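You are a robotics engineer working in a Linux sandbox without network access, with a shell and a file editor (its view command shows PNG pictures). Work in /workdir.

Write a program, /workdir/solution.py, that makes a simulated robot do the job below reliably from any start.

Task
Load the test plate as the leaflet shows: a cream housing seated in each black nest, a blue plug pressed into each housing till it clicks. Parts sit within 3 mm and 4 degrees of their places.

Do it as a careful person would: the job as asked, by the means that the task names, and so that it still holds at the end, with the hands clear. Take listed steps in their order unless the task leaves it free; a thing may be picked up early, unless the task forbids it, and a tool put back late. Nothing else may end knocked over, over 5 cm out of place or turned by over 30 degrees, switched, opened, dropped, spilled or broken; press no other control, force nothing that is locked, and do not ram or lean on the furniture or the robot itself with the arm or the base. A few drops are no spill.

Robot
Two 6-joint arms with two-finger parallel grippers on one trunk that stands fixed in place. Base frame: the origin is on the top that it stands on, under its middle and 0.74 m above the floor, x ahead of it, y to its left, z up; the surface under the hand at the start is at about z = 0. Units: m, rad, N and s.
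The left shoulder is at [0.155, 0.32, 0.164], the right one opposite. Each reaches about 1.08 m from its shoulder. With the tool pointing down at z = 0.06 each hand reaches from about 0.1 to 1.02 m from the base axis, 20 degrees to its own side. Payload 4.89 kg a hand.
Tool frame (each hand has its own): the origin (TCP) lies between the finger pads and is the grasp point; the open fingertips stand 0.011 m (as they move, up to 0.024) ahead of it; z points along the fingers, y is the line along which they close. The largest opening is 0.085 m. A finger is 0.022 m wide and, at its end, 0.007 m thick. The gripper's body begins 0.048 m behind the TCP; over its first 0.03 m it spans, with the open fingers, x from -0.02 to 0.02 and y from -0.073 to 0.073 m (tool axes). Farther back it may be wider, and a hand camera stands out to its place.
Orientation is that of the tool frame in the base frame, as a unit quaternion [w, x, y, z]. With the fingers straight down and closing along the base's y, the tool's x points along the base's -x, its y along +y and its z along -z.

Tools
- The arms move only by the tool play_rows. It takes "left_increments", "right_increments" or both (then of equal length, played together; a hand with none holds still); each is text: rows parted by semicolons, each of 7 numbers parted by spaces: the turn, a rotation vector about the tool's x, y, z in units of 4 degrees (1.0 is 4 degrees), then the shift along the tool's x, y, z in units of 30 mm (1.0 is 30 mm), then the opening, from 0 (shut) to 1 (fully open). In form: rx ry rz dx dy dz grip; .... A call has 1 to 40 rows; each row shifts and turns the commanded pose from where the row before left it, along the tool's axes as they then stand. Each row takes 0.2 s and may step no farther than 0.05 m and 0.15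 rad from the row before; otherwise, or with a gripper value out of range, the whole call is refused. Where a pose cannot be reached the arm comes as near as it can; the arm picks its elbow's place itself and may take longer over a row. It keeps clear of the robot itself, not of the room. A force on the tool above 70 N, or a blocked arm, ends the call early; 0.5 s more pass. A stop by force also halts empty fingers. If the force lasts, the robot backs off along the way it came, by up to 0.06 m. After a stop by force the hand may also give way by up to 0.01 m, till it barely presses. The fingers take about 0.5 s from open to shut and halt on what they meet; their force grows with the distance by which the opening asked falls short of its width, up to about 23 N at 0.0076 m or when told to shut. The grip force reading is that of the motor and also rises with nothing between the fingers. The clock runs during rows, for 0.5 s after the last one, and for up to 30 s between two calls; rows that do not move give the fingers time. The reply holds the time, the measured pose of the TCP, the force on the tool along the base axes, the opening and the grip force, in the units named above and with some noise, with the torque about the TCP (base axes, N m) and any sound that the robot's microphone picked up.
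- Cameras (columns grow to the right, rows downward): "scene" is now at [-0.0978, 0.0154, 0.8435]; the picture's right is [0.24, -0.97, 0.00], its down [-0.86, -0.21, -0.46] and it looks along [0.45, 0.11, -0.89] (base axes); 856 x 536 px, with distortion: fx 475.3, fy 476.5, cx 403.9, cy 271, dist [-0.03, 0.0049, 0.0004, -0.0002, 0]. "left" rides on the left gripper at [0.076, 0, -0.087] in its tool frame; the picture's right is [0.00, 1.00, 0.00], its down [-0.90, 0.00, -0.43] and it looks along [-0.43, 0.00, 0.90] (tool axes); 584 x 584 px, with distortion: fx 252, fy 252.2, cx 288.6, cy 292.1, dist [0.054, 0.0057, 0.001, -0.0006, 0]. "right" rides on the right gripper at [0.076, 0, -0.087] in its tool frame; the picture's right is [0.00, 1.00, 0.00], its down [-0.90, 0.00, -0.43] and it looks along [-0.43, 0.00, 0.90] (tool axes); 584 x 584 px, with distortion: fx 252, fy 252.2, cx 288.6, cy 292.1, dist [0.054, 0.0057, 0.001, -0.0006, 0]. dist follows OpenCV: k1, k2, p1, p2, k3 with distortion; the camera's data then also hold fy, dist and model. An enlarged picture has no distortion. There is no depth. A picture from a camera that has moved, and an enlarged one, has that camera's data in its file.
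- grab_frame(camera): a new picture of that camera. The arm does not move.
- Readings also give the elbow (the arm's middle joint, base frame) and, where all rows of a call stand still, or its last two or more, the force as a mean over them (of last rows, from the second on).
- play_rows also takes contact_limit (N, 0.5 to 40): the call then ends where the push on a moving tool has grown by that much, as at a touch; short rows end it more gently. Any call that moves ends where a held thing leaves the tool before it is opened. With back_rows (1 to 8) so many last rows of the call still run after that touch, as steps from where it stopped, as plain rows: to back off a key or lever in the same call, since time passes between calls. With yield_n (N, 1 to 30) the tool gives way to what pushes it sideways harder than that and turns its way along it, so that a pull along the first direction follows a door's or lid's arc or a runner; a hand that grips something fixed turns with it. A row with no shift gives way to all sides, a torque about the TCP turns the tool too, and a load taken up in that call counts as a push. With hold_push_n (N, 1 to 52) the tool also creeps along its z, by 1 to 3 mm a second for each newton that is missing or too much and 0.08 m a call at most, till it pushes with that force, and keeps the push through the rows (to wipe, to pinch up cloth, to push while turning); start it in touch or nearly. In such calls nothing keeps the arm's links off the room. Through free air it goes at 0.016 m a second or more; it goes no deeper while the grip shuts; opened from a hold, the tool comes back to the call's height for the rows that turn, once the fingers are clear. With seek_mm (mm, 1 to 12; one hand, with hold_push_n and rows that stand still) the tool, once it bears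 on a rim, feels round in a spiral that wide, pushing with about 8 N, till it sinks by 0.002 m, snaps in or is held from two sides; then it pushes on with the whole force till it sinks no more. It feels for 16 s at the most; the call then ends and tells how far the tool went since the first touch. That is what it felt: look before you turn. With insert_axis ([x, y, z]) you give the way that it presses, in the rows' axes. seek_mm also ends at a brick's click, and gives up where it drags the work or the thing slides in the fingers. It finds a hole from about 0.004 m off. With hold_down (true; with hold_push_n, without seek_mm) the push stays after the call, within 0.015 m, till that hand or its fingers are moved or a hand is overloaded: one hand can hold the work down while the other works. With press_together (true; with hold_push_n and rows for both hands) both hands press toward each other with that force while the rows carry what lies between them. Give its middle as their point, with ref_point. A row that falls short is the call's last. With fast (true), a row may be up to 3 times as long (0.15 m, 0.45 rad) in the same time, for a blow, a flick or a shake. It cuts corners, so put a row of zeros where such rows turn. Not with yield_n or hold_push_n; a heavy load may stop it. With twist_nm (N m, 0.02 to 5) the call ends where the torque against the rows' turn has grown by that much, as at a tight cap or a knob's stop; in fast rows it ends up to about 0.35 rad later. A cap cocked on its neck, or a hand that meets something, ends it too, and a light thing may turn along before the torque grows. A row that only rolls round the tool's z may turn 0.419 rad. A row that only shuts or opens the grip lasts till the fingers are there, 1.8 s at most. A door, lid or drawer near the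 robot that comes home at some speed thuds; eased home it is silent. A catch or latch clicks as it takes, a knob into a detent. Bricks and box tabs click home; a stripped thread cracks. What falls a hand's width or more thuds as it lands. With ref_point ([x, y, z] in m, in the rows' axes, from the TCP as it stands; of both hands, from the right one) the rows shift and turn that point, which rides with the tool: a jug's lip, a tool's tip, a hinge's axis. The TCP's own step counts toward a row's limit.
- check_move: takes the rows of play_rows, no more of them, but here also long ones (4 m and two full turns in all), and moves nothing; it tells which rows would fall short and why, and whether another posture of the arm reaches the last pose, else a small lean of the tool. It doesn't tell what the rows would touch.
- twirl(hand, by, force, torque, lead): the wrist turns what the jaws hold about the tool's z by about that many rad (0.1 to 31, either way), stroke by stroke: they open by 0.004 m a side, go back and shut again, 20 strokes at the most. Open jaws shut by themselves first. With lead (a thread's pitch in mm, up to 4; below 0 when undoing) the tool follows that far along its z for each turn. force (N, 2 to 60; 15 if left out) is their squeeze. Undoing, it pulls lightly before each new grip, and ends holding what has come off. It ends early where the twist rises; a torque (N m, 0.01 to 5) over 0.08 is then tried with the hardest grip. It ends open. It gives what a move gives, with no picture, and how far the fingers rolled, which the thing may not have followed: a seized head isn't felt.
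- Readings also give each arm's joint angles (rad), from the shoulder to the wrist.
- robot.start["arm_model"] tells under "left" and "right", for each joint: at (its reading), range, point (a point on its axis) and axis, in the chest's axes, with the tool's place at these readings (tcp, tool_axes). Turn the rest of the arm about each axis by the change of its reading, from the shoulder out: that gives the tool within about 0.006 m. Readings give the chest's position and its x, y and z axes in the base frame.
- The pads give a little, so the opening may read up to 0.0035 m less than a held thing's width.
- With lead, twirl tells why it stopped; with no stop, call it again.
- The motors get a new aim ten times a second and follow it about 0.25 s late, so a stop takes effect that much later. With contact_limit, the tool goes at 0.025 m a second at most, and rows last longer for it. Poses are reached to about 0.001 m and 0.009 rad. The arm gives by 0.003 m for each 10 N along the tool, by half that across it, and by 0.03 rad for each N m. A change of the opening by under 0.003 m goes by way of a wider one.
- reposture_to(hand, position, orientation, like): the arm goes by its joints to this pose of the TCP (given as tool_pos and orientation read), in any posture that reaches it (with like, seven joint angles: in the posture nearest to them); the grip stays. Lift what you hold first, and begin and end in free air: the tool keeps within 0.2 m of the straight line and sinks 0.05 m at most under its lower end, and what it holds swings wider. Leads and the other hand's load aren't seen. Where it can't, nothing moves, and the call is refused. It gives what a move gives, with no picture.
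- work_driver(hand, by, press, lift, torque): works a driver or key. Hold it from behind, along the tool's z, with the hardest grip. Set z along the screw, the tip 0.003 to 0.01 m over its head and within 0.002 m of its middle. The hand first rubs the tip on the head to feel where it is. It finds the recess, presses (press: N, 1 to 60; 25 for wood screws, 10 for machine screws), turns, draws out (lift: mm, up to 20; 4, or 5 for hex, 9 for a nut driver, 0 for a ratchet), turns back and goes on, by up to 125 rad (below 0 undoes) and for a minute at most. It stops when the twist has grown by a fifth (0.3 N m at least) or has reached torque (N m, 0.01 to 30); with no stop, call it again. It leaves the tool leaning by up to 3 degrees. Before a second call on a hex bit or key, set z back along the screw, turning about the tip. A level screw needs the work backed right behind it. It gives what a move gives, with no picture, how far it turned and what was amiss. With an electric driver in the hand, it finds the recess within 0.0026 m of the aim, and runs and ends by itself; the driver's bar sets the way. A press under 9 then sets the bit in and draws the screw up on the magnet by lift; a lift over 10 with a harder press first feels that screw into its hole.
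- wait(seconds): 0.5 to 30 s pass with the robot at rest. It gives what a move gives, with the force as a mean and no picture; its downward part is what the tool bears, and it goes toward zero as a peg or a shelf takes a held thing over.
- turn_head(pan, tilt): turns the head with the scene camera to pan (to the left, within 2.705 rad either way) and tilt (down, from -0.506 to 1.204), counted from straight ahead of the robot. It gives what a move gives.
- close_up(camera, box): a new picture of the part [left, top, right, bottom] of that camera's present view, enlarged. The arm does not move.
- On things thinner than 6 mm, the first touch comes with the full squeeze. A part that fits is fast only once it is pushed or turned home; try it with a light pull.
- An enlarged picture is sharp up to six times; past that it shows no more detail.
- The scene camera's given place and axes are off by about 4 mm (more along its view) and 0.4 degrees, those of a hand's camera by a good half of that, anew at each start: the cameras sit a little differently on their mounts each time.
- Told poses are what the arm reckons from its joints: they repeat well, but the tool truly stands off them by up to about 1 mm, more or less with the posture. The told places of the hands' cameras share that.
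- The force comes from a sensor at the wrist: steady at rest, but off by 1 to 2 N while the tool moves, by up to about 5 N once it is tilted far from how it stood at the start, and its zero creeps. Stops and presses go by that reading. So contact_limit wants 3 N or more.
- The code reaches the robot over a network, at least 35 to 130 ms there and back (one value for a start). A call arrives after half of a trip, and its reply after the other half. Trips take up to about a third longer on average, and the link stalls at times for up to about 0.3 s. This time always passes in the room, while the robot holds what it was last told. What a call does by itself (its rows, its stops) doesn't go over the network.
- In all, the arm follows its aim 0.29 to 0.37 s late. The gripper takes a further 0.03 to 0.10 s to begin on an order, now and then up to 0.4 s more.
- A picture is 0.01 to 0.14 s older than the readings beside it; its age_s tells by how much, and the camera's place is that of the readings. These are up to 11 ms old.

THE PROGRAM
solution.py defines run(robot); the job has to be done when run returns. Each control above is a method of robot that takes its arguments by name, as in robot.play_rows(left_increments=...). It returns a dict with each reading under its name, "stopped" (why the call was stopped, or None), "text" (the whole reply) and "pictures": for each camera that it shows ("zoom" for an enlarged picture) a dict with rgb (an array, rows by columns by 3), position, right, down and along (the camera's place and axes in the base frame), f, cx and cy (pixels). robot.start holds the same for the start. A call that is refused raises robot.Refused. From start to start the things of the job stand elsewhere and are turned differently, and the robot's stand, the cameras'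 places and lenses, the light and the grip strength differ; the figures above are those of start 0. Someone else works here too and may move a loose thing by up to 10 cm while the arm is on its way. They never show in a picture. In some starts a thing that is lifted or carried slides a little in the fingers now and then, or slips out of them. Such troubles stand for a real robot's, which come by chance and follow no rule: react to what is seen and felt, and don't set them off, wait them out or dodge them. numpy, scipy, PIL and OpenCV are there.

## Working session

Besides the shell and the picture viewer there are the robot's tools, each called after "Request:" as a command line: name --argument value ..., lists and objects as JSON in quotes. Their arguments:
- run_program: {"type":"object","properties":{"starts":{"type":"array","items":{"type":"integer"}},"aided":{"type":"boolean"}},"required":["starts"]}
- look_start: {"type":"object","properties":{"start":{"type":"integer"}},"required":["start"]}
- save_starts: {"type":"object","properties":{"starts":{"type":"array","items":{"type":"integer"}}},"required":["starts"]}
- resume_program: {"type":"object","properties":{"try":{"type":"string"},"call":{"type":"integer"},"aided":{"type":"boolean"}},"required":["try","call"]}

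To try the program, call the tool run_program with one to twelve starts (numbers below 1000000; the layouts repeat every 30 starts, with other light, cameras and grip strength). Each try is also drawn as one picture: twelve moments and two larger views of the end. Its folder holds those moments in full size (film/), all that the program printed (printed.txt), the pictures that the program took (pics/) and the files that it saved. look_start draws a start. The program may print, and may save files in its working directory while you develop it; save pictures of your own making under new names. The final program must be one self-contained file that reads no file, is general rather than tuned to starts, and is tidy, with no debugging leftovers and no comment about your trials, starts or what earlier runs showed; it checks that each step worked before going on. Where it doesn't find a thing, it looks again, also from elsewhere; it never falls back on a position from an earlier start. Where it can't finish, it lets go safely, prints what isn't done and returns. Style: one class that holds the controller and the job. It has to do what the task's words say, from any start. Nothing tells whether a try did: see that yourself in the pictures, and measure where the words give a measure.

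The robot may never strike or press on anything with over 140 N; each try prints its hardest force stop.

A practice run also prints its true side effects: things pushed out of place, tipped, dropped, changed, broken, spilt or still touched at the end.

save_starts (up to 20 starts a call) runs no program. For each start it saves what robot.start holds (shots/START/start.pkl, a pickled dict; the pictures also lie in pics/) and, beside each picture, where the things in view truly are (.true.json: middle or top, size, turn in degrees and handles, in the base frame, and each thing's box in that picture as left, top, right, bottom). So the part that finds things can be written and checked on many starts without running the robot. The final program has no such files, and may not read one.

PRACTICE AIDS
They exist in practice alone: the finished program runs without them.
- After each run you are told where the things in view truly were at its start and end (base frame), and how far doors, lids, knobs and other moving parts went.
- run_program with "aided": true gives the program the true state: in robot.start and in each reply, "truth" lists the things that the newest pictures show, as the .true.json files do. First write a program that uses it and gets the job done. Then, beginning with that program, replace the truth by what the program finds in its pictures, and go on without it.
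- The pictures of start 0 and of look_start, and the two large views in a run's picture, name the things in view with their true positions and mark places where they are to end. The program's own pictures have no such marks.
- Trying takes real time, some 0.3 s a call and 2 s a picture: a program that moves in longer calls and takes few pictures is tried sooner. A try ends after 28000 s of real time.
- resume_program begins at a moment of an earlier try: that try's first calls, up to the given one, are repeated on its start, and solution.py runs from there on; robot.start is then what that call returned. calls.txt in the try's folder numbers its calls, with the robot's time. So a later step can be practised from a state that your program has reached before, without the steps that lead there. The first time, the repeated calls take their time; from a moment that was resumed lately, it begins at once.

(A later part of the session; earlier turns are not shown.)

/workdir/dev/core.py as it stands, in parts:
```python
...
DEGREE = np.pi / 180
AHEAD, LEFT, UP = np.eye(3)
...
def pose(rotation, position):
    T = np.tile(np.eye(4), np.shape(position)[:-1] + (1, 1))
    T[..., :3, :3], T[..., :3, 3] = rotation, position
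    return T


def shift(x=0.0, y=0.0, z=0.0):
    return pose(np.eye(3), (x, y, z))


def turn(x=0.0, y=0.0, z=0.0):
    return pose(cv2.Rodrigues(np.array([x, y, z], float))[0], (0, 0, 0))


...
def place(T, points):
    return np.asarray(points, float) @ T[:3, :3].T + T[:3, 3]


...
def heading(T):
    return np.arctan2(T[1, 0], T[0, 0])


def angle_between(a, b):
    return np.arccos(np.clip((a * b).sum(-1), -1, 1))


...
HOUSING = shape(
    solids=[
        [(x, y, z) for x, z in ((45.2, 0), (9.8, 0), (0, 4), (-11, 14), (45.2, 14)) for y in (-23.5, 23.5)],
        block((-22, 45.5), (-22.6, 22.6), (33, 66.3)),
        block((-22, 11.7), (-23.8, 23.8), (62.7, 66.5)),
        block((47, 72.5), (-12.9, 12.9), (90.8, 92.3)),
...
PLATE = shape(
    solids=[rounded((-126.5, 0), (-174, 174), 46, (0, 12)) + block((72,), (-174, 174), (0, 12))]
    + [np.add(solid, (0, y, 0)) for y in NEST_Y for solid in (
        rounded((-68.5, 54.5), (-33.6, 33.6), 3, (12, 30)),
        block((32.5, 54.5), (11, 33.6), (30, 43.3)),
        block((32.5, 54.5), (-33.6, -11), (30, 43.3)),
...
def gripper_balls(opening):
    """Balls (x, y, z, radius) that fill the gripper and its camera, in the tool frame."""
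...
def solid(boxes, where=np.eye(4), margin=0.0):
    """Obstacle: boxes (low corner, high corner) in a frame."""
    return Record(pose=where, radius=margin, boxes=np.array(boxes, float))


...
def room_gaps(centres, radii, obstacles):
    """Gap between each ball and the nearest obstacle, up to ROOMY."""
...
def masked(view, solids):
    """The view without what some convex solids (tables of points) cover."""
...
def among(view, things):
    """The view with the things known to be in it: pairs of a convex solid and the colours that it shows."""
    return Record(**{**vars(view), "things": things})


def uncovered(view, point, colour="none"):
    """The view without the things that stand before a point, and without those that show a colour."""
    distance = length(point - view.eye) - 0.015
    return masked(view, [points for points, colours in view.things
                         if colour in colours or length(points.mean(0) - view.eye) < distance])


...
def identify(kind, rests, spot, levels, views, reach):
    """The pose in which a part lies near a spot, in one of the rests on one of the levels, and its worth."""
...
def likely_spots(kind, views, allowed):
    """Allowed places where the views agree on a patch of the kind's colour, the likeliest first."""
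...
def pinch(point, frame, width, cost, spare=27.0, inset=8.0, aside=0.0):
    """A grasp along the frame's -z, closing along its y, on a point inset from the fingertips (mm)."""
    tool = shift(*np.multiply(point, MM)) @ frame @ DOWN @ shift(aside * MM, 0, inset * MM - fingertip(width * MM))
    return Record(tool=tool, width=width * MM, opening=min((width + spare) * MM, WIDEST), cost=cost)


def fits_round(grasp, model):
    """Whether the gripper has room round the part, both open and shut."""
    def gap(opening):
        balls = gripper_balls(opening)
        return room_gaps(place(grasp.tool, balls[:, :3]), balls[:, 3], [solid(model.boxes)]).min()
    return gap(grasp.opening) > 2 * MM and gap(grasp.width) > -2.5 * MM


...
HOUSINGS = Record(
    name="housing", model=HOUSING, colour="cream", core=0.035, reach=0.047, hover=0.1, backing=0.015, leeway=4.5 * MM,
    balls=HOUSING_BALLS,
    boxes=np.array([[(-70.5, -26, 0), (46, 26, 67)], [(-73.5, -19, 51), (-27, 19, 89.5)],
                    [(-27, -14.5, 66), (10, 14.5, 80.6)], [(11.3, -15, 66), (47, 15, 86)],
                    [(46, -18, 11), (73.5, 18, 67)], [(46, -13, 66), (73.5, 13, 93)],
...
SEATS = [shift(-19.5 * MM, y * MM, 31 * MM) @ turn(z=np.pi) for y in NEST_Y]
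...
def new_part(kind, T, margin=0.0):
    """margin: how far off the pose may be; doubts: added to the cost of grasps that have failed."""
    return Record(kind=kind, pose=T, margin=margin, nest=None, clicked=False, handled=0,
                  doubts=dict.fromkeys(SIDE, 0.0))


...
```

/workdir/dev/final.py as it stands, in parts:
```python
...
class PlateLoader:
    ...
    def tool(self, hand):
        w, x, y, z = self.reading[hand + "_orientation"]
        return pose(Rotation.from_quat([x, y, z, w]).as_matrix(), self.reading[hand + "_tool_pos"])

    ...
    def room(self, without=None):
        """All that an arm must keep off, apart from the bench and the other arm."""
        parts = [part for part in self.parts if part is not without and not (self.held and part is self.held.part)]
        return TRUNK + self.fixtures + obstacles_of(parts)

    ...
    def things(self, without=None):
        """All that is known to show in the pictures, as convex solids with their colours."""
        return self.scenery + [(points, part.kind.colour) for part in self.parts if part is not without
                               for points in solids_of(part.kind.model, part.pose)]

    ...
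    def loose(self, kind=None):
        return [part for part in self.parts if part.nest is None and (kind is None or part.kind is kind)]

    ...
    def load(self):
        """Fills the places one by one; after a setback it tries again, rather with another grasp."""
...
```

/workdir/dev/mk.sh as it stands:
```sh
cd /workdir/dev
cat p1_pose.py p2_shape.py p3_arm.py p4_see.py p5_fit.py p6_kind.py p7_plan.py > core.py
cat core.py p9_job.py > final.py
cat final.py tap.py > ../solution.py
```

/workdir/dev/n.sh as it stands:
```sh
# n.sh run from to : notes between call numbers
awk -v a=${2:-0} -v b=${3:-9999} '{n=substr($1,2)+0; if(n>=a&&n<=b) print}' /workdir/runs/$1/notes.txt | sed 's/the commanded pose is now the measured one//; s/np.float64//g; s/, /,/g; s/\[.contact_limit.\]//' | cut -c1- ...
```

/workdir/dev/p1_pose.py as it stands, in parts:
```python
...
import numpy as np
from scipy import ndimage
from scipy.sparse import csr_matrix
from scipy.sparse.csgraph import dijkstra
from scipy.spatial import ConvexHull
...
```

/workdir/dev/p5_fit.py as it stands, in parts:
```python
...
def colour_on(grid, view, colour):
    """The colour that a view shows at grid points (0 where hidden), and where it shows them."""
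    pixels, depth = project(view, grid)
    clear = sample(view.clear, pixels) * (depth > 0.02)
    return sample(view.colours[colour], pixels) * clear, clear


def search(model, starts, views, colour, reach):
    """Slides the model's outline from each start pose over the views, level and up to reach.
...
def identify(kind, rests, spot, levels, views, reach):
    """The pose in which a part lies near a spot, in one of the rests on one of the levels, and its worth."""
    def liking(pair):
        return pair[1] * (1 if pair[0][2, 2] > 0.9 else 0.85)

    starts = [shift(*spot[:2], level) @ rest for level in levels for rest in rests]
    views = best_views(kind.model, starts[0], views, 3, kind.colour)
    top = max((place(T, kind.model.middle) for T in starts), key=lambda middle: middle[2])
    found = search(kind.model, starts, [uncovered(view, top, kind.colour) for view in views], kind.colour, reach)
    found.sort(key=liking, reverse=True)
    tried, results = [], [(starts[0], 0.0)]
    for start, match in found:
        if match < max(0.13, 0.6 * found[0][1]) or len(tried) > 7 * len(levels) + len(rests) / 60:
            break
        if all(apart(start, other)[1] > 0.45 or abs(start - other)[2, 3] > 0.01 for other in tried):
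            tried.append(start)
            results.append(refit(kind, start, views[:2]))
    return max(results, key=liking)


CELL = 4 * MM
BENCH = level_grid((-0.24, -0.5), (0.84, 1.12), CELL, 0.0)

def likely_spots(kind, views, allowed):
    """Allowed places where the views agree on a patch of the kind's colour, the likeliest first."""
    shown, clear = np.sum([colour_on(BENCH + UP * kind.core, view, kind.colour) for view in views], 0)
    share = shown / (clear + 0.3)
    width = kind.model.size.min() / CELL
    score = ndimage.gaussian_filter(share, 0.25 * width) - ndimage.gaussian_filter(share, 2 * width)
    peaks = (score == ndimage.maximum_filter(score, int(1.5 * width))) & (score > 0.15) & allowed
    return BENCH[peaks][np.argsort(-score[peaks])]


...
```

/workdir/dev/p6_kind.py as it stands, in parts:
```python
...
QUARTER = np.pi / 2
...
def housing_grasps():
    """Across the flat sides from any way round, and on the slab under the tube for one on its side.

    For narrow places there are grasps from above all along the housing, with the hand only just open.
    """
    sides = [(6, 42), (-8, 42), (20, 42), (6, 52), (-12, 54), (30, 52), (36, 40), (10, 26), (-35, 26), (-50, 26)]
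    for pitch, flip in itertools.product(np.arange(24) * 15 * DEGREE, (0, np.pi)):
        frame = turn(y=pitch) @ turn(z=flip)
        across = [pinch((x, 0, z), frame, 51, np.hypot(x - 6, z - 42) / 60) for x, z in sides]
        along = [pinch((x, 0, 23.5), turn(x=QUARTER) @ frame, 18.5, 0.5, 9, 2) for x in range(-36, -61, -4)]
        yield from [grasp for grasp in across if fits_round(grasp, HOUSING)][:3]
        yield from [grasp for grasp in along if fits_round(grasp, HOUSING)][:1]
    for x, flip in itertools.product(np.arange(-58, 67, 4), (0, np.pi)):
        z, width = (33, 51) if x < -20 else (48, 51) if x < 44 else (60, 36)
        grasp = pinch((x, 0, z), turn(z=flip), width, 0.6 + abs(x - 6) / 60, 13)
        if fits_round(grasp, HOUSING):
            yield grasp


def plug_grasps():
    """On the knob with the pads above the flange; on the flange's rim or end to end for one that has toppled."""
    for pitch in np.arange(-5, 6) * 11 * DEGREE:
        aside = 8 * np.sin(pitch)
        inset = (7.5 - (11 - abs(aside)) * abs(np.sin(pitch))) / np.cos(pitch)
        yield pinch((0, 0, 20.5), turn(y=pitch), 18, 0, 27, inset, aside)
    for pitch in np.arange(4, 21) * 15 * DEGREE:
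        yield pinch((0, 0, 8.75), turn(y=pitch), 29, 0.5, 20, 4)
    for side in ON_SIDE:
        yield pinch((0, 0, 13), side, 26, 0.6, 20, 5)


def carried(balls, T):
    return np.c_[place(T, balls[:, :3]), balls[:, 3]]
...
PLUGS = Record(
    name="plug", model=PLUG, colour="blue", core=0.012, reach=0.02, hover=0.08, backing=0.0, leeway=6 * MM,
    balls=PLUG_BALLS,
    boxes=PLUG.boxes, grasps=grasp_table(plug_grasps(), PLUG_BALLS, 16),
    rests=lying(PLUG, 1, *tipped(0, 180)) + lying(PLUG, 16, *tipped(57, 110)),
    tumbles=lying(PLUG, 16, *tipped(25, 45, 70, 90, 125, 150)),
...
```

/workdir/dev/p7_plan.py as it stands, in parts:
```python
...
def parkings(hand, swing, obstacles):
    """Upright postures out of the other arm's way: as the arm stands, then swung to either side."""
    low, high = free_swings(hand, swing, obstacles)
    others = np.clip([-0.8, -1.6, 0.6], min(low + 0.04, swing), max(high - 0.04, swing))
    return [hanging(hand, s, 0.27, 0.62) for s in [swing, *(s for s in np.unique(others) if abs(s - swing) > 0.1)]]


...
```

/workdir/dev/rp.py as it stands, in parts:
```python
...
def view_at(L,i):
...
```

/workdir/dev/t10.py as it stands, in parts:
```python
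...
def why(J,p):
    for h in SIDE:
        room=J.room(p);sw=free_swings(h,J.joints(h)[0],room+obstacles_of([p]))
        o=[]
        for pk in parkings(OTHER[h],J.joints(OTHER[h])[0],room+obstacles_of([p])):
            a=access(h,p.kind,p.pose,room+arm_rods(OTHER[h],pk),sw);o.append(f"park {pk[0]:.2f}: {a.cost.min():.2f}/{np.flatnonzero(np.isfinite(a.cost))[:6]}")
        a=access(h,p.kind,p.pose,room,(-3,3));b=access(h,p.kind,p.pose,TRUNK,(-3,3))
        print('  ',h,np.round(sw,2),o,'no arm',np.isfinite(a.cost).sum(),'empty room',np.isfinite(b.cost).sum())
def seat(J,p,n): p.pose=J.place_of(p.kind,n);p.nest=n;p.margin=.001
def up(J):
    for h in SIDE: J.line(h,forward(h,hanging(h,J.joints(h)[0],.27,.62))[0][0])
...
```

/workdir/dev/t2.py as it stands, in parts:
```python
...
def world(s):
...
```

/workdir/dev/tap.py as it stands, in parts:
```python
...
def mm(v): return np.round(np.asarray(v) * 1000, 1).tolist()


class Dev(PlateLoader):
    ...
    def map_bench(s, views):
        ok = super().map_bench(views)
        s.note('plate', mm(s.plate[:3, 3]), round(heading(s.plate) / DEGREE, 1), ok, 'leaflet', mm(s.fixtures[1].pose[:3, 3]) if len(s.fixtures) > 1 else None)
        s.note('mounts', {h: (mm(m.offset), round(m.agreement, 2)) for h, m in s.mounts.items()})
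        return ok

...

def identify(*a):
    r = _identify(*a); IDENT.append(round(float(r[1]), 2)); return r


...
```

View /tmp/s.png

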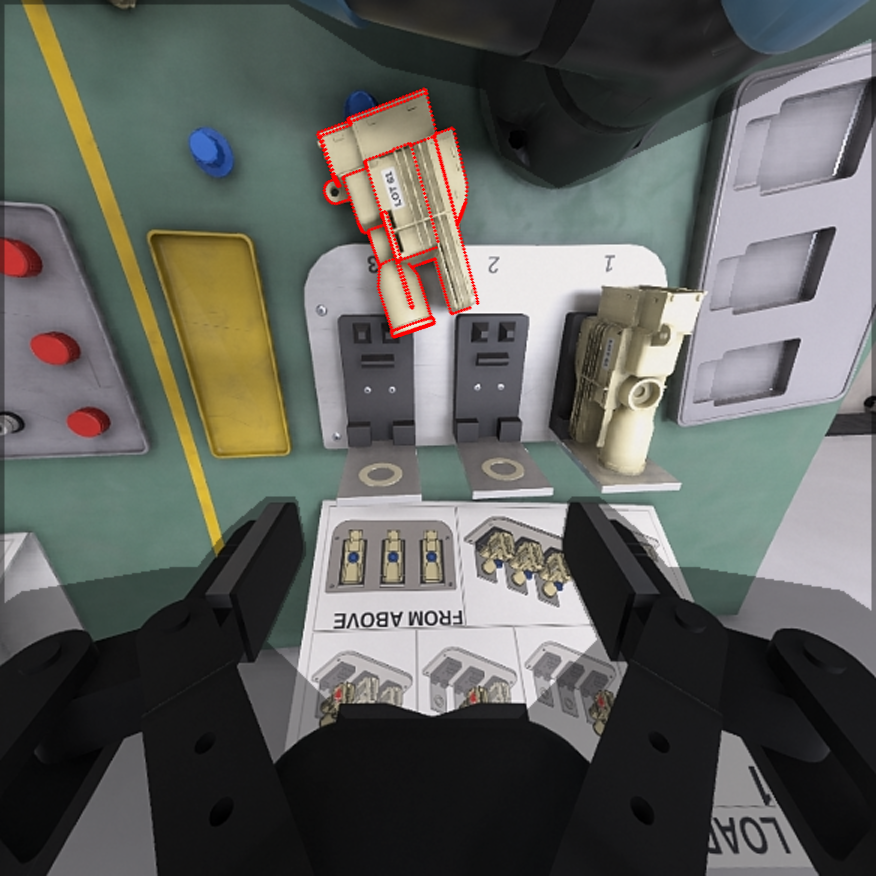

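```bash
cd /workdir/dev; cat > t11.py <<'EOF'
from t10 import *
def real(run,s):
    L=rp.load(run);J=world(s)
    views=[rp.view_at(L,i) for i in range(22) if L[i][0]=='grab_frame']
    J.map_bench(views);return J,L
if __name__=='__main__':
    J,L=real('028_start45',15);up(J);print(J.plate[:2,3],J.fixtures[1].pose[:2,3],heading(J.fixtures[1].pose))
    J.plate=shift(.3055,.3652);J.fixtures[0]=solid(PLATE.boxes,J.plate)
    H=J.loose(HOUSINGS);p=[p for p in H if p.pose[1,3]<.4][0];p.pose=shift(.4124,.3676,0)@turn(z=-82.8*DEGREE);p.margin=.001
    for q,n in zip([q for q in H if q is not p],(0,1)): seat(J,q,n)
    g=HOUSINGS.grasps
    for k in np.flatnonzero((g.opening-g.width<.014)&(g.width>.03)):
        o=[]
        for ob in J.room(p)[4:6]:
            o.append(min(room_gaps(place(p.pose@g.tool[k]@shift(z=-b),g.open[k][:,:3]),g.open[k][:,3],[ob]).min() for b in np.linspace(0,.1,11)))
        if min(o)>-.004: print(k,np.round(g.tool[k][:3,3]*1000),g.tool[k][0,0].round(),np.round(np.array(o)*1000,1))
    why(J,p)
EOF
OMP_NUM_THREADS=1 python3 t11.py; sh n.sh 028_start45 15 62 | grep "plate\|MOVE"
```

```text
[0.30400612 0.36438704] [0.47810835 0.39451331] -0.024939004348838906
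151 [42.  0. 61.] -1.0 [-1.8 30. ]
152 [42. -0. 61.] 1.0 [-1.8 30. ]
153 [58.  0. 75.] -1.0 [-0.3 30. ]
154 [58. -0. 75.] 1.0 [-0.3 30. ]
   left [-0.77  2.9 ] ['park 0.72: inf/[]', 'park -0.10: inf/[]', 'park 0.60: inf/[]'] no arm 0 empty room 66
   right [-0.14  2.9 ] ['park -0.77: inf/[]', 'park 0.60: inf/[]'] no arm 0 empty room 58
[18 t42] plate [302.6,363.9,0.0] 0.0 True leaflet [478.1,396.8,0.7]
[21 t56] plate [303.0,366.2,0.0] -0.1 True leaflet [478.2,396.1,0.6]
[21 t56] MOVE left housing [155.8,645.5] > 0 [283.6,476.2] cost 0.76 lean 15 g118 4.4s
[33 t90] plate [304.2,364.5] -0.05 [0.69]
[40 t104] plate [304.7,364.5] -0.07 [0.7]
[40 t104] MOVE left housing [529.5,702.2] > 1 [285.2,364.5] cost 0.61 lean 4 g0 4.0s
[50 t134] plate [305.0,365.4] -0.18 [0.77]
[57 t148] plate [304.8,365.5] -0.11 [0.79]
[57 t148] MOVE left housing [407.9,370.7] > 2 [285.0,255.6] cost 2.12 lean 7 g152 2.2s
```

```bash
cd /workdir/dev; cat > t12.py <<'EOF'
from t11 import *
J,L=real('028_start45',15)
J.plate=shift(.3055,.3652);J.fixtures[0]=solid(PLATE.boxes,J.plate)
P=shift(.4124,.3676,0)@turn(z=-82.8*DEGREE)
res=[]
for x in range(-58,67,2):
    for z,w in ((33,51),(48,51),(54,47),(60,36),(82,26),(76,30)):
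        if (z==76 and not 20<=x<=36) or (z in(60,82) and x<56) or (z==33 and x>-20) or (z in (48,54) and not -20<=x<44): continue
        for pitch in (-30,-15,0,15,30):
          for flip in (0,np.pi):
            g=pinch((x,0,z),turn(y=pitch*DEGREE)@turn(z=flip),w,0,9)
            if not fits_round(g,HOUSING): continue
            B=gripper_balls(g.opening)
            gap=min(room_gaps(place(P@g.tool@shift(z=-b),B[:,:3]),B[:,3],J.fixtures).min() for b in np.linspace(0,.1,11))
            res.append((round(gap*1000,1),x,z,w,pitch,round(flip)))
res.sort(reverse=True);print(res[:40])
EOF
OMP_NUM_THREADS=1 python3 t12.py
```

```text
[(np.float64(7.2), 66, 82, 26, -15, 3), (np.float64(7.2), 66, 82, 26, -15, 0), (np.float64(5.3), 56, 82, 26, 0, 3), (np.float64(5.3), 56, 82, 26, 0, 0), (np.float64(5.2), 64, 82, 26, -15, 3), (np.float64(5.2), 64, 82, 26, -15, 0), (np.float64(3.9), 58, 82, 26, 0, 3), (np.float64(3.9), 58, 82, 26, 0, 0), (np.float64(3.2), 62, 82, 26, -15, 3), (np.float64(3.2), 62, 82, 26, -15, 0), (np.float64(2.6), 60, 82, 26, 0, 3), (np.float64(2.6), 60, 82, 26, 0, 0), (np.float64(1.5), 62, 82, 26, 0, 3), (np.float64(1.5), 62, 82, 26, 0, 0), (np.float64(1.3), 60, 82, 26, -15, 3), (np.float64(1.3), 60, 82, 26, -15, 0), (np.float64(0.8), 64, 82, 26, 0, 3), (np.float64(0.8), 64, 82, 26, 0, 0), (np.float64(0.7), 66, 82, 26, 30, 3), (np.float64(0.7), 66, 82, 26, 30, 0), (np.float64(0.7), 34, 54, 47, 15, 3), (np.float64(0.7), 34, 54, 47, 15, 0), (np.float64(0.4), 66, 82, 26, 15, 3), (np.float64(0.4), 66, 82, 26, 15, 0), (np.float64(0.4), 66, 82, 26, 0, 3), (np.float64(0.4), 66, 82, 26, 0, 0), (np.float64(0.4), 64, 82, 26, 30, 3), (np.float64(0.4), 64, 82, 26, 30, 0), (np.float64(0.2), 64, 82, 26, 15, 3), (np.float64(0.2), 64, 82, 26, 15, 0), (np.float64(0.2), 62, 82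, 26, 30, 3), (np.float64(0.2), 62, 82, 26, 30, 0), (np.float64(0.0), 62, 82, 26, 15, 3), (np.float64(0.0), 62, 82, 26, 15, 0), (np.float64(-0.1), 60, 82, 26, 30, 3), (np.float64(-0.1), 60, 82, 26, 30, 0), (np.float64(-0.1), 34, 48, 51, 15, 3), (np.float64(-0.1), 34, 48, 51, 15, 0), (np.float64(-0.2), 60, 82, 26, 15, 3), (np.float64(-0.2), 60, 82, 26, 15, 0)]
```

```bash
cd /workdir/dev; cat > t12.py <<'EOF'
from t11 import *
J,L=real('028_start45',15)
J.plate=shift(.3055,.3652);J.fixtures[0]=solid(PLATE.boxes,J.plate)
P=shift(.4124,.3676,0)@turn(z=-82.8*DEGREE)
for z,w,xs in ((82,26,range(54,62,2)),(82,30,range(42,58,2)),(76,30,range(42,58,2)),(60,36,range(54,62,2)),(48,51,range(34,50,2)),(33,51,range(-64,-44,2))):
    o=[]
    for x in xs:
        g=pinch((x,0,z),np.eye(4),w,0,10)
        B=gripper_balls(g.opening)
        gap=min(room_gaps(place(P@g.tool@shift(z=-b),B[:,:3]),B[:,3],J.fixtures).min() for b in np.linspace(0,.1,11))
        o.append(f"{x}:{gap*1000:.1f}{'' if fits_round(g,HOUSING) else '!'}")
    print(z,w,*o)
EOF
OMP_NUM_THREADS=1 python3 t12.py
```

```text
82 26 54:6.7 56:5.1 58:3.7 60:2.4
82 30 42:-0.7 44:0.9 46:2.6 48:4.4 50:6.3 52:7.8 54:6.1 56:4.4
76 30 42:-2.6 44:-0.6 46:1.4 48:3.4 50:5.4 52:7.0 54:5.1 56:3.3
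60 36 54:3.8! 56:1.8! 58:-0.2 60:-2.2
48 51 34:-9.9 36:-7.9 38:-5.9 40:-3.9 42:-2.0 44:0.0 46:2.0 48:4.0
33 51 -64:-4.2! -62:-2.3! -60:-0.3! -58:1.6! -56:2.5! -54:1.1! -52:0.0! -50:-1.1! -48:-3.1! -46:-5.1!
```

```bash
cd /workdir/dev; cat > t13.py <<'EOF'
from t11 import *
J,L=real('028_start59',29)
J.plate=shift(.3545,.5148);J.parts=[new_part(HOUSINGS,J.plate@SEATS[n]) for n in (0,1)]
idx=[i for i in range(108,152) if L[i][0]=='grab_frame'];print(idx)
V={i:among(rp.view_at(L,i),J.things()) for i in idx[:6]}
print([(t['centre'],t['yaw'],t['tilt']) for t in V[idx[0]].truth if 'hous' in t['name']])
ims=[]
for a,b in ((0,1),(1,2),(2,3)):
    views=[V[idx[a]],V[idx[b]]]
    rest=[masked(v,[p for p,_ in v.things]) for v in views]
    for lv in (0,.03,.06,.09):
        k=Record(**{**vars(HOUSINGS),'core':.035+lv})
        sp=likely_spots(k,rest,J.allowed)[:2]
        t=time.time()
        r=[identify(HOUSINGS,R,sp[0],(lv,),views,.047) for R in (HOUSINGS.rests,HOUSINGS.tumbles)] if len(sp) else []
        print(a,b,lv,rp.mm(sp[:,:2]),[(round(float(w),2),rp.mm(place(T,HOUSING.middle)),round(angle_between(T[:3,2],UP)/DEGREE)) for T,w in r],round(time.time()-t),flush=True)
cv2.imwrite('/tmp/s.png',np.hstack([V[idx[k]].rgb for k in (0,1,2)])[...,::-1])
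EOF
OMP_NUM_THREADS=1 python3 t13.py
```

```text
[113, 116, 119, 122, 125, 128, 131, 135, 138, 142, 145, 148, 151]
[([0.333, 0.63, 0.084], 178.0, 4), ([0.338, 0.587, 0.131], -177.0, 53), ([0.334, 0.513, 0.083], -179.0, 1)]
0 1 0 [[352.0, 576.0], [480.0, 680.0]] [(0.1, [361.4, 561.6, 72.0], 86), (0.12, [390.2, 605.6, 80.4], 74)] 21
0 1 0.03 [[324.0, 568.0], [272.0, 676.0]] [(0.11, [340.2, 568.9, 84.0], 8), (0.14, [346.9, 574.1, 98.3], 155)] 19
0 1 0.06 [[328.0, 560.0], [440.0, 640.0]] [(0.11, [339.4, 567.7, 106.1], 14), (0.14, [340.1, 576.3, 105.5], 158)] 20
0 1 0.09 [[324.0, 556.0], [312.0, 484.0]] [(0.13, [342.9, 532.5, 115.5], 83), (0.27, [338.6, 585.7, 131.1], 52)] 18
1 2 0 [[356.0, 580.0], [252.0, 476.0]] [(0.09, [380.5, 566.3, 27.9], 88), (0.11, [351.0, 579.2, 72.9], 129)] 16
1 2 0.03 [[336.0, 568.0], [412.0, 684.0]] [(0.11, [345.0, 566.6, 84.5], 11), (0.1, [343.3, 569.3, 93.5], 19)] 17
1 2 0.06 [[328.0, 560.0], [292.0, 480.0]] [(0.1, [342.5, 562.9, 108.3], 11), (0.11, [336.6, 575.4, 129.2], 23)] 20
1 2 0.09 [[324.0, 552.0], [312.0, 480.0]] [(0.1, [341.4, 584.2, 118.5], 93), (0.25, [338.1, 584.9, 132.3], 52)] 18
2 3 0 [[360.0, 580.0], [448.0, 556.0]] [(0.1, [395.4, 592.6, 73.3], 88), (0.12, [402.3, 606.3, 73.3], 121)] 18
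2 3 0.03 [[356.0, 572.0], [300.0, 572.0]] [(0.1, [400.1, 579.2, 82.9], 179), (0.12, [347.1, 577.6, 97.4], 151)] 19
2 3 0.06 [[348.0, 572.0], [296.0, 568.0]] [(0.1, [334.2, 578.6, 111.6], 4), (0.22, [338.5, 586.3, 129.6], 55)] 18
2 3 0.09 [[344.0, 576.0], [396.0, 568.0]] [(0.12, [336.2, 575.1, 145.3], 9), (0.17, [336.9, 582.5, 135.4], 62)] 21
```

View /tmp/s.png

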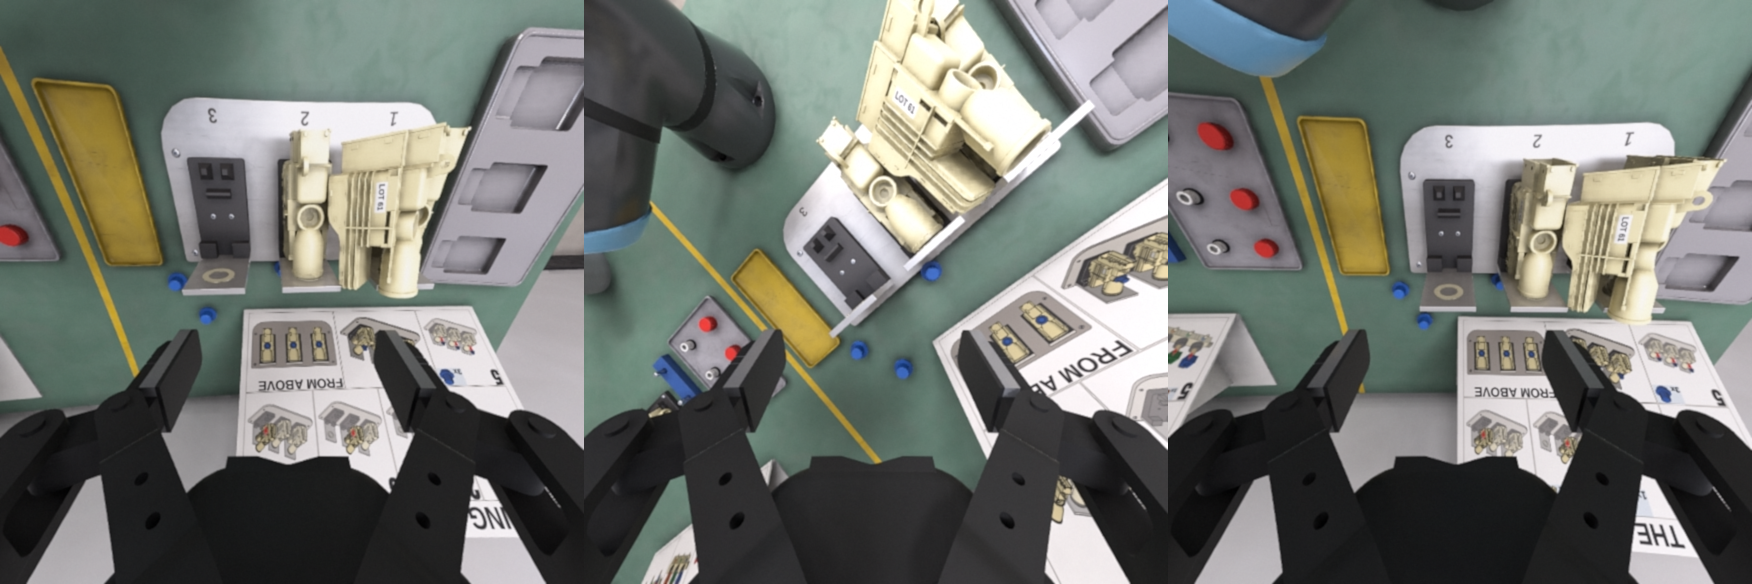

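```bash
cd /workdir/dev; mkdir -p old; cp p*.py tap.py old/; python3 - <<'EOF'
def sub(f,a,b,n=1):
    s=open(f).read(); assert a in s,(f,a); open(f,'w').write(s.replace(a,b,n))
def between(f,a,b,new):
    s=open(f).read(); i=s.index(a); j=s.index(b,i); open(f,'w').write(s[:i]+new+s[j:])
sub('p1_pose.py','from scipy import ndimage\n','from scipy import ndimage\nfrom scipy.optimize import linear_sum_assignment\n')
# identify
between('p5_fit.py','def identify(','    starts = [shift(*spot[:2], level)','''def identify(kind, rests, spot, levels, views, reach, top=None):
    """The pose in which a part lies near a spot, in one of the rests on one of the levels, and its worth.

    Poses are favoured in which the part's top points the way expected, if one is given.
    """
    def liking(pair):
        return pair[1] * (1 if top is None or pair[0][:3, 2] @ top > 0.9 else 0.85)

''')
sub('p5_fit.py','''    top = max((place(T, kind.model.middle) for T in starts), key=lambda middle: middle[2])
    found = search(kind.model, starts, [uncovered(view, top, kind.colour) for view in views], kind.colour, reach)
''','''    plain = [uncovered(view, place(starts[-1], kind.model.middle), kind.colour) for view in views]
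    found = search(kind.model, starts, plain, kind.colour, reach)
''')
between('p5_fit.py','def likely_spots(','LEVEL = ','''def likely_spots(kind, views, allowed, level):
    """Allowed places on a level where the views agree on a patch of the kind's colour, each with its score."""
    shown, clear = np.sum([colour_on(BENCH + UP * (level + kind.core), view, kind.colour) for view in views], 0)
    share = shown / (clear + 0.3)
    width = kind.model.size.min() / CELL
    score = ndimage.gaussian_filter(share, 0.25 * width) - ndimage.gaussian_filter(share, 2 * width)
    peaks = (score == ndimage.maximum_filter(score, int(1.5 * width))) & (score > 0.15) & allowed
    return list(zip(BENCH[peaks] + UP * level, score[peaks]))


''')
# grasps
between('p6_kind.py','        z, width = (33, 51) if x < -20','        if fits_round(grasp, HOUSING):\n            yield grasp','''        z, width = (33, 51) if x < -20 else (48, 51) if x < 48 else (80, 30 if x < 56 else 26)
        grasp = pinch((x, 0, z), turn(z=flip), width, 0.6 + abs(x - 6) / 60, 12)
''')
sub('p6_kind.py','''        yield pinch((0, 0, 13), side, 26, 0.6, 20, 5)
''','''        yield pinch((0, 0, 13), side, 26, 0.6, 20, 5)
    for side, pitch in itertools.product((1, -1), np.arange(12) * 30 * DEGREE):
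        yield pinch((0, 0, 12.2), turn(x=side * QUARTER / 2) @ turn(y=pitch), 30, 1.2, 16, 6)
''')
sub('p6_kind.py','"""On the knob with the pads above the flange; on the flange\'s rim or end to end for one that has toppled."""','"""On the knob with the pads above the flange; for one that has toppled on the rim, end to end or aslant."""')
sub('p7_plan.py','np.clip([-0.8, -1.6, 0.6],','np.clip([-0.8, -1.6, 0.6, 2.4],')
sub('p7_plan.py',"for s in [swing, *(s for s in np.unique(others) if abs(s - swing) > 0.1)]]","for s in [swing, *(s for s in dict.fromkeys(others) if abs(s - swing) > 0.1)]]")
EOF
cat > t13.py <<'EOF'
from t11 import *
def truth(v,name): return [(t['centre'],t['tilt']) for t in v.truth if name in t['name']]
for run,s,plate,seated,a,b,kind in (('028_start59',29,(.3545,.5148),(0,1),108,152,HOUSINGS),('028_start52',22,(.305,.365),(0,),69,90,HOUSINGS),('024_start43',13,(.355,.0645),(0,1),66,110,HOUSINGS),('028_start47',17,(.355,.415),(0,1,2),241,252,PLUGS),('028_start41',11,(.355,.415),(0,1,2),162,173,PLUGS)):
    J,L=real(run,s)
    J.plate=shift(*plate);J.parts=[new_part(HOUSINGS,J.plate@SEATS[n]) for n in seated]
    idx=[i for i in range(a,min(b,len(L))) if L[i][0]=='grab_frame'][:5]
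    V=[among(rp.view_at(L,i),J.things()) for i in idx]
    print(run,idx,truth(V[0],'hous' if kind is HOUSINGS else 'test plug'))
    for views in zip(V,V[1:]):
        rest=[masked(v,[p for p,_ in v.things]) for v in views]
        o=[]
        for lv in (0,.031,.062,.093):
            sp=sorted(likely_spots(kind,rest,J.allowed,lv),key=lambda s:-s[1])[:3]
            o.append(f"{lv}:"+' '.join(f"({s[0]*1000:.0f},{s[1]*1000:.0f}){w:.2f}" for s,w in sp))
        print('   ',' | '.join(o))
EOF
sh mk.sh; OMP_NUM_THREADS=1 python3 t13.py
```

```text
028_start59 [113, 116, 119, 122, 125] [([0.333, 0.63, 0.084], 4), ([0.338, 0.587, 0.131], 53), ([0.334, 0.513, 0.083], 1)]
    0:(352,576)0.69 (480,680)0.18 (260,688)0.16 | 0.031:(328,568)0.68 (272,672)0.21 (380,256)0.17 | 0.062:(328,560)0.68 (440,640)0.16 (296,480)0.16 | 0.093:(324,552)0.67 (312,484)0.18 (424,624)0.17
    0:(356,580)0.68 (252,476)0.27 (468,616)0.26 | 0.031:(336,568)0.67 | 0.062:(332,560)0.67 (292,480)0.22 (288,660)0.20 | 0.093:(324,552)0.65 (312,480)0.23 (420,628)0.16
    0:(360,580)0.65 (448,556)0.54 (468,612)0.54 | 0.031:(356,572)0.66 (300,572)0.66 (448,592)0.56 | 0.062:(348,568)0.65 (296,568)0.64 (416,572)0.58 | 0.093:(396,568)0.58 (288,580)0.58 (344,576)0.57
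    0:(296,568)0.64 (368,584)0.60 | 0.031:(292,572)0.64 (368,576)0.63 | 0.062:(368,572)0.65 (292,576)0.62 | 0.093:(388,568)0.63 (288,580)0.60
028_start52 [74, 77, 80, 83, 86] [([-0.011, 0.13, 0.051], 11), ([0.285, 0.475, 0.083], 0), ([0.17, 0.284, 0.036], 90)]
    0:(0,76)0.67 (216,280)0.63 (196,488)0.26 | 0.031:(32,104)0.67 (212,292)0.64 (200,480)0.23 | 0.062:(64,132)0.67 (208,304)0.66 (204,468)0.17 | 0.093:(100,164)0.65 (212,312)0.65 (204,420)0.20
    0:(0,76)0.67 (220,280)0.63 (216,616)0.24 | 0.031:(32,104)0.67 (208,304)0.65 (220,604)0.22 | 0.062:(216,312)0.67 (64,132)0.67 (220,592)0.20 | 0.093:(220,324)0.67 (100,164)0.65 (224,580)0.18
    0:(164,300)0.63 (224,280)0.62 (216,616)0.24 | 0.031:(172,296)0.64 (220,604)0.23 (224,512)0.16 | 0.062:(176,296)0.63 (220,592)0.20 | 0.093:(180,296)0.64 (224,580)0.18
    0:(164,300)0.64 | 0.031:(172,296)0.65 | 0.062:(176,296)0.64 | 0.093:(180,296)0.64
024_start43 [72, 75, 78, 81, 84] [([0.335, 0.175, 0.083], 0), ([0.333, 0.07, 0.083], 1), ([0.36, 0.0, 0.104], 74)]
    0:(380,4)0.70 (432,136)0.30 (376,140)0.29 | 0.031:(368,-4)0.71 (368,120)0.31 (416,120)0.29 | 0.062:(356,-8)0.72 (388,96)0.27 (248,52)0.16 | 0.093:(340,-16)0.71 (372,76)0.26
    0:(360,16)0.66 (468,20)0.33 (372,124)0.30 | 0.031:(368,4)0.68 (384,108)0.26 (244,100)0.26 | 0.062:(376,-4)0.65 (388,96)0.23 (244,80)0.21 | 0.093:(388,0)0.63 (332,-8)0.61 (244,64)0.18
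    0:(364,8)0.70 (256,-84)0.29 (372,120)0.23 | 0.031:(360,-24)0.72 (256,-96)0.27 (380,108)0.20 | 0.062:(352,-36)0.66 (260,-108)0.24 (392,92)0.15 | 0.093:(336,-64)0.63 (392,4)0.36 (260,-120)0.21
    0:(372,4)0.74 (256,-84)0.28 (404,104)0.21 | 0.031:(364,0)0.73 (256,-96)0.27 (384,96)0.18 | 0.062:(348,8)0.65 (260,-108)0.24 (368,92)0.16 | 0.093:(336,-68)0.61 (340,20)0.61 (260,-120)0.21
028_start47 [246, 251] [([0.454, 0.393, 0.013], 0), ([0.099, 0.246, 0.013], 0), ([0.356, 0.474, 0.025], 180)]
    0:(360,480)0.67 (456,396)0.54 (108,264)0.39 | 0.031:(352,472)0.65 (440,424)0.49 (132,308)0.34 | 0.062:(264,64)0.61 (340,60)0.60 (348,464)0.44 | 0.093:(332,144)0.63 (276,144)0.63 (340,460)0.51
028_start41 [167, 172] [([0.043, 0.304, 0.013], 0), ([0.145, 0.367, 0.013], 111), ([0.339, 0.526, 0.116], 0)]
    0:(148,368)0.71 (428,632)0.64 (56,308)0.36 | 0.031:(156,368)0.61 (404,604)0.58 (-44,572)0.52 | 0.062:(156,364)0.54 (0,548)0.52 (380,576)0.45 | 0.093:(44,528)0.53 (44,588)0.47 (160,364)0.47
```

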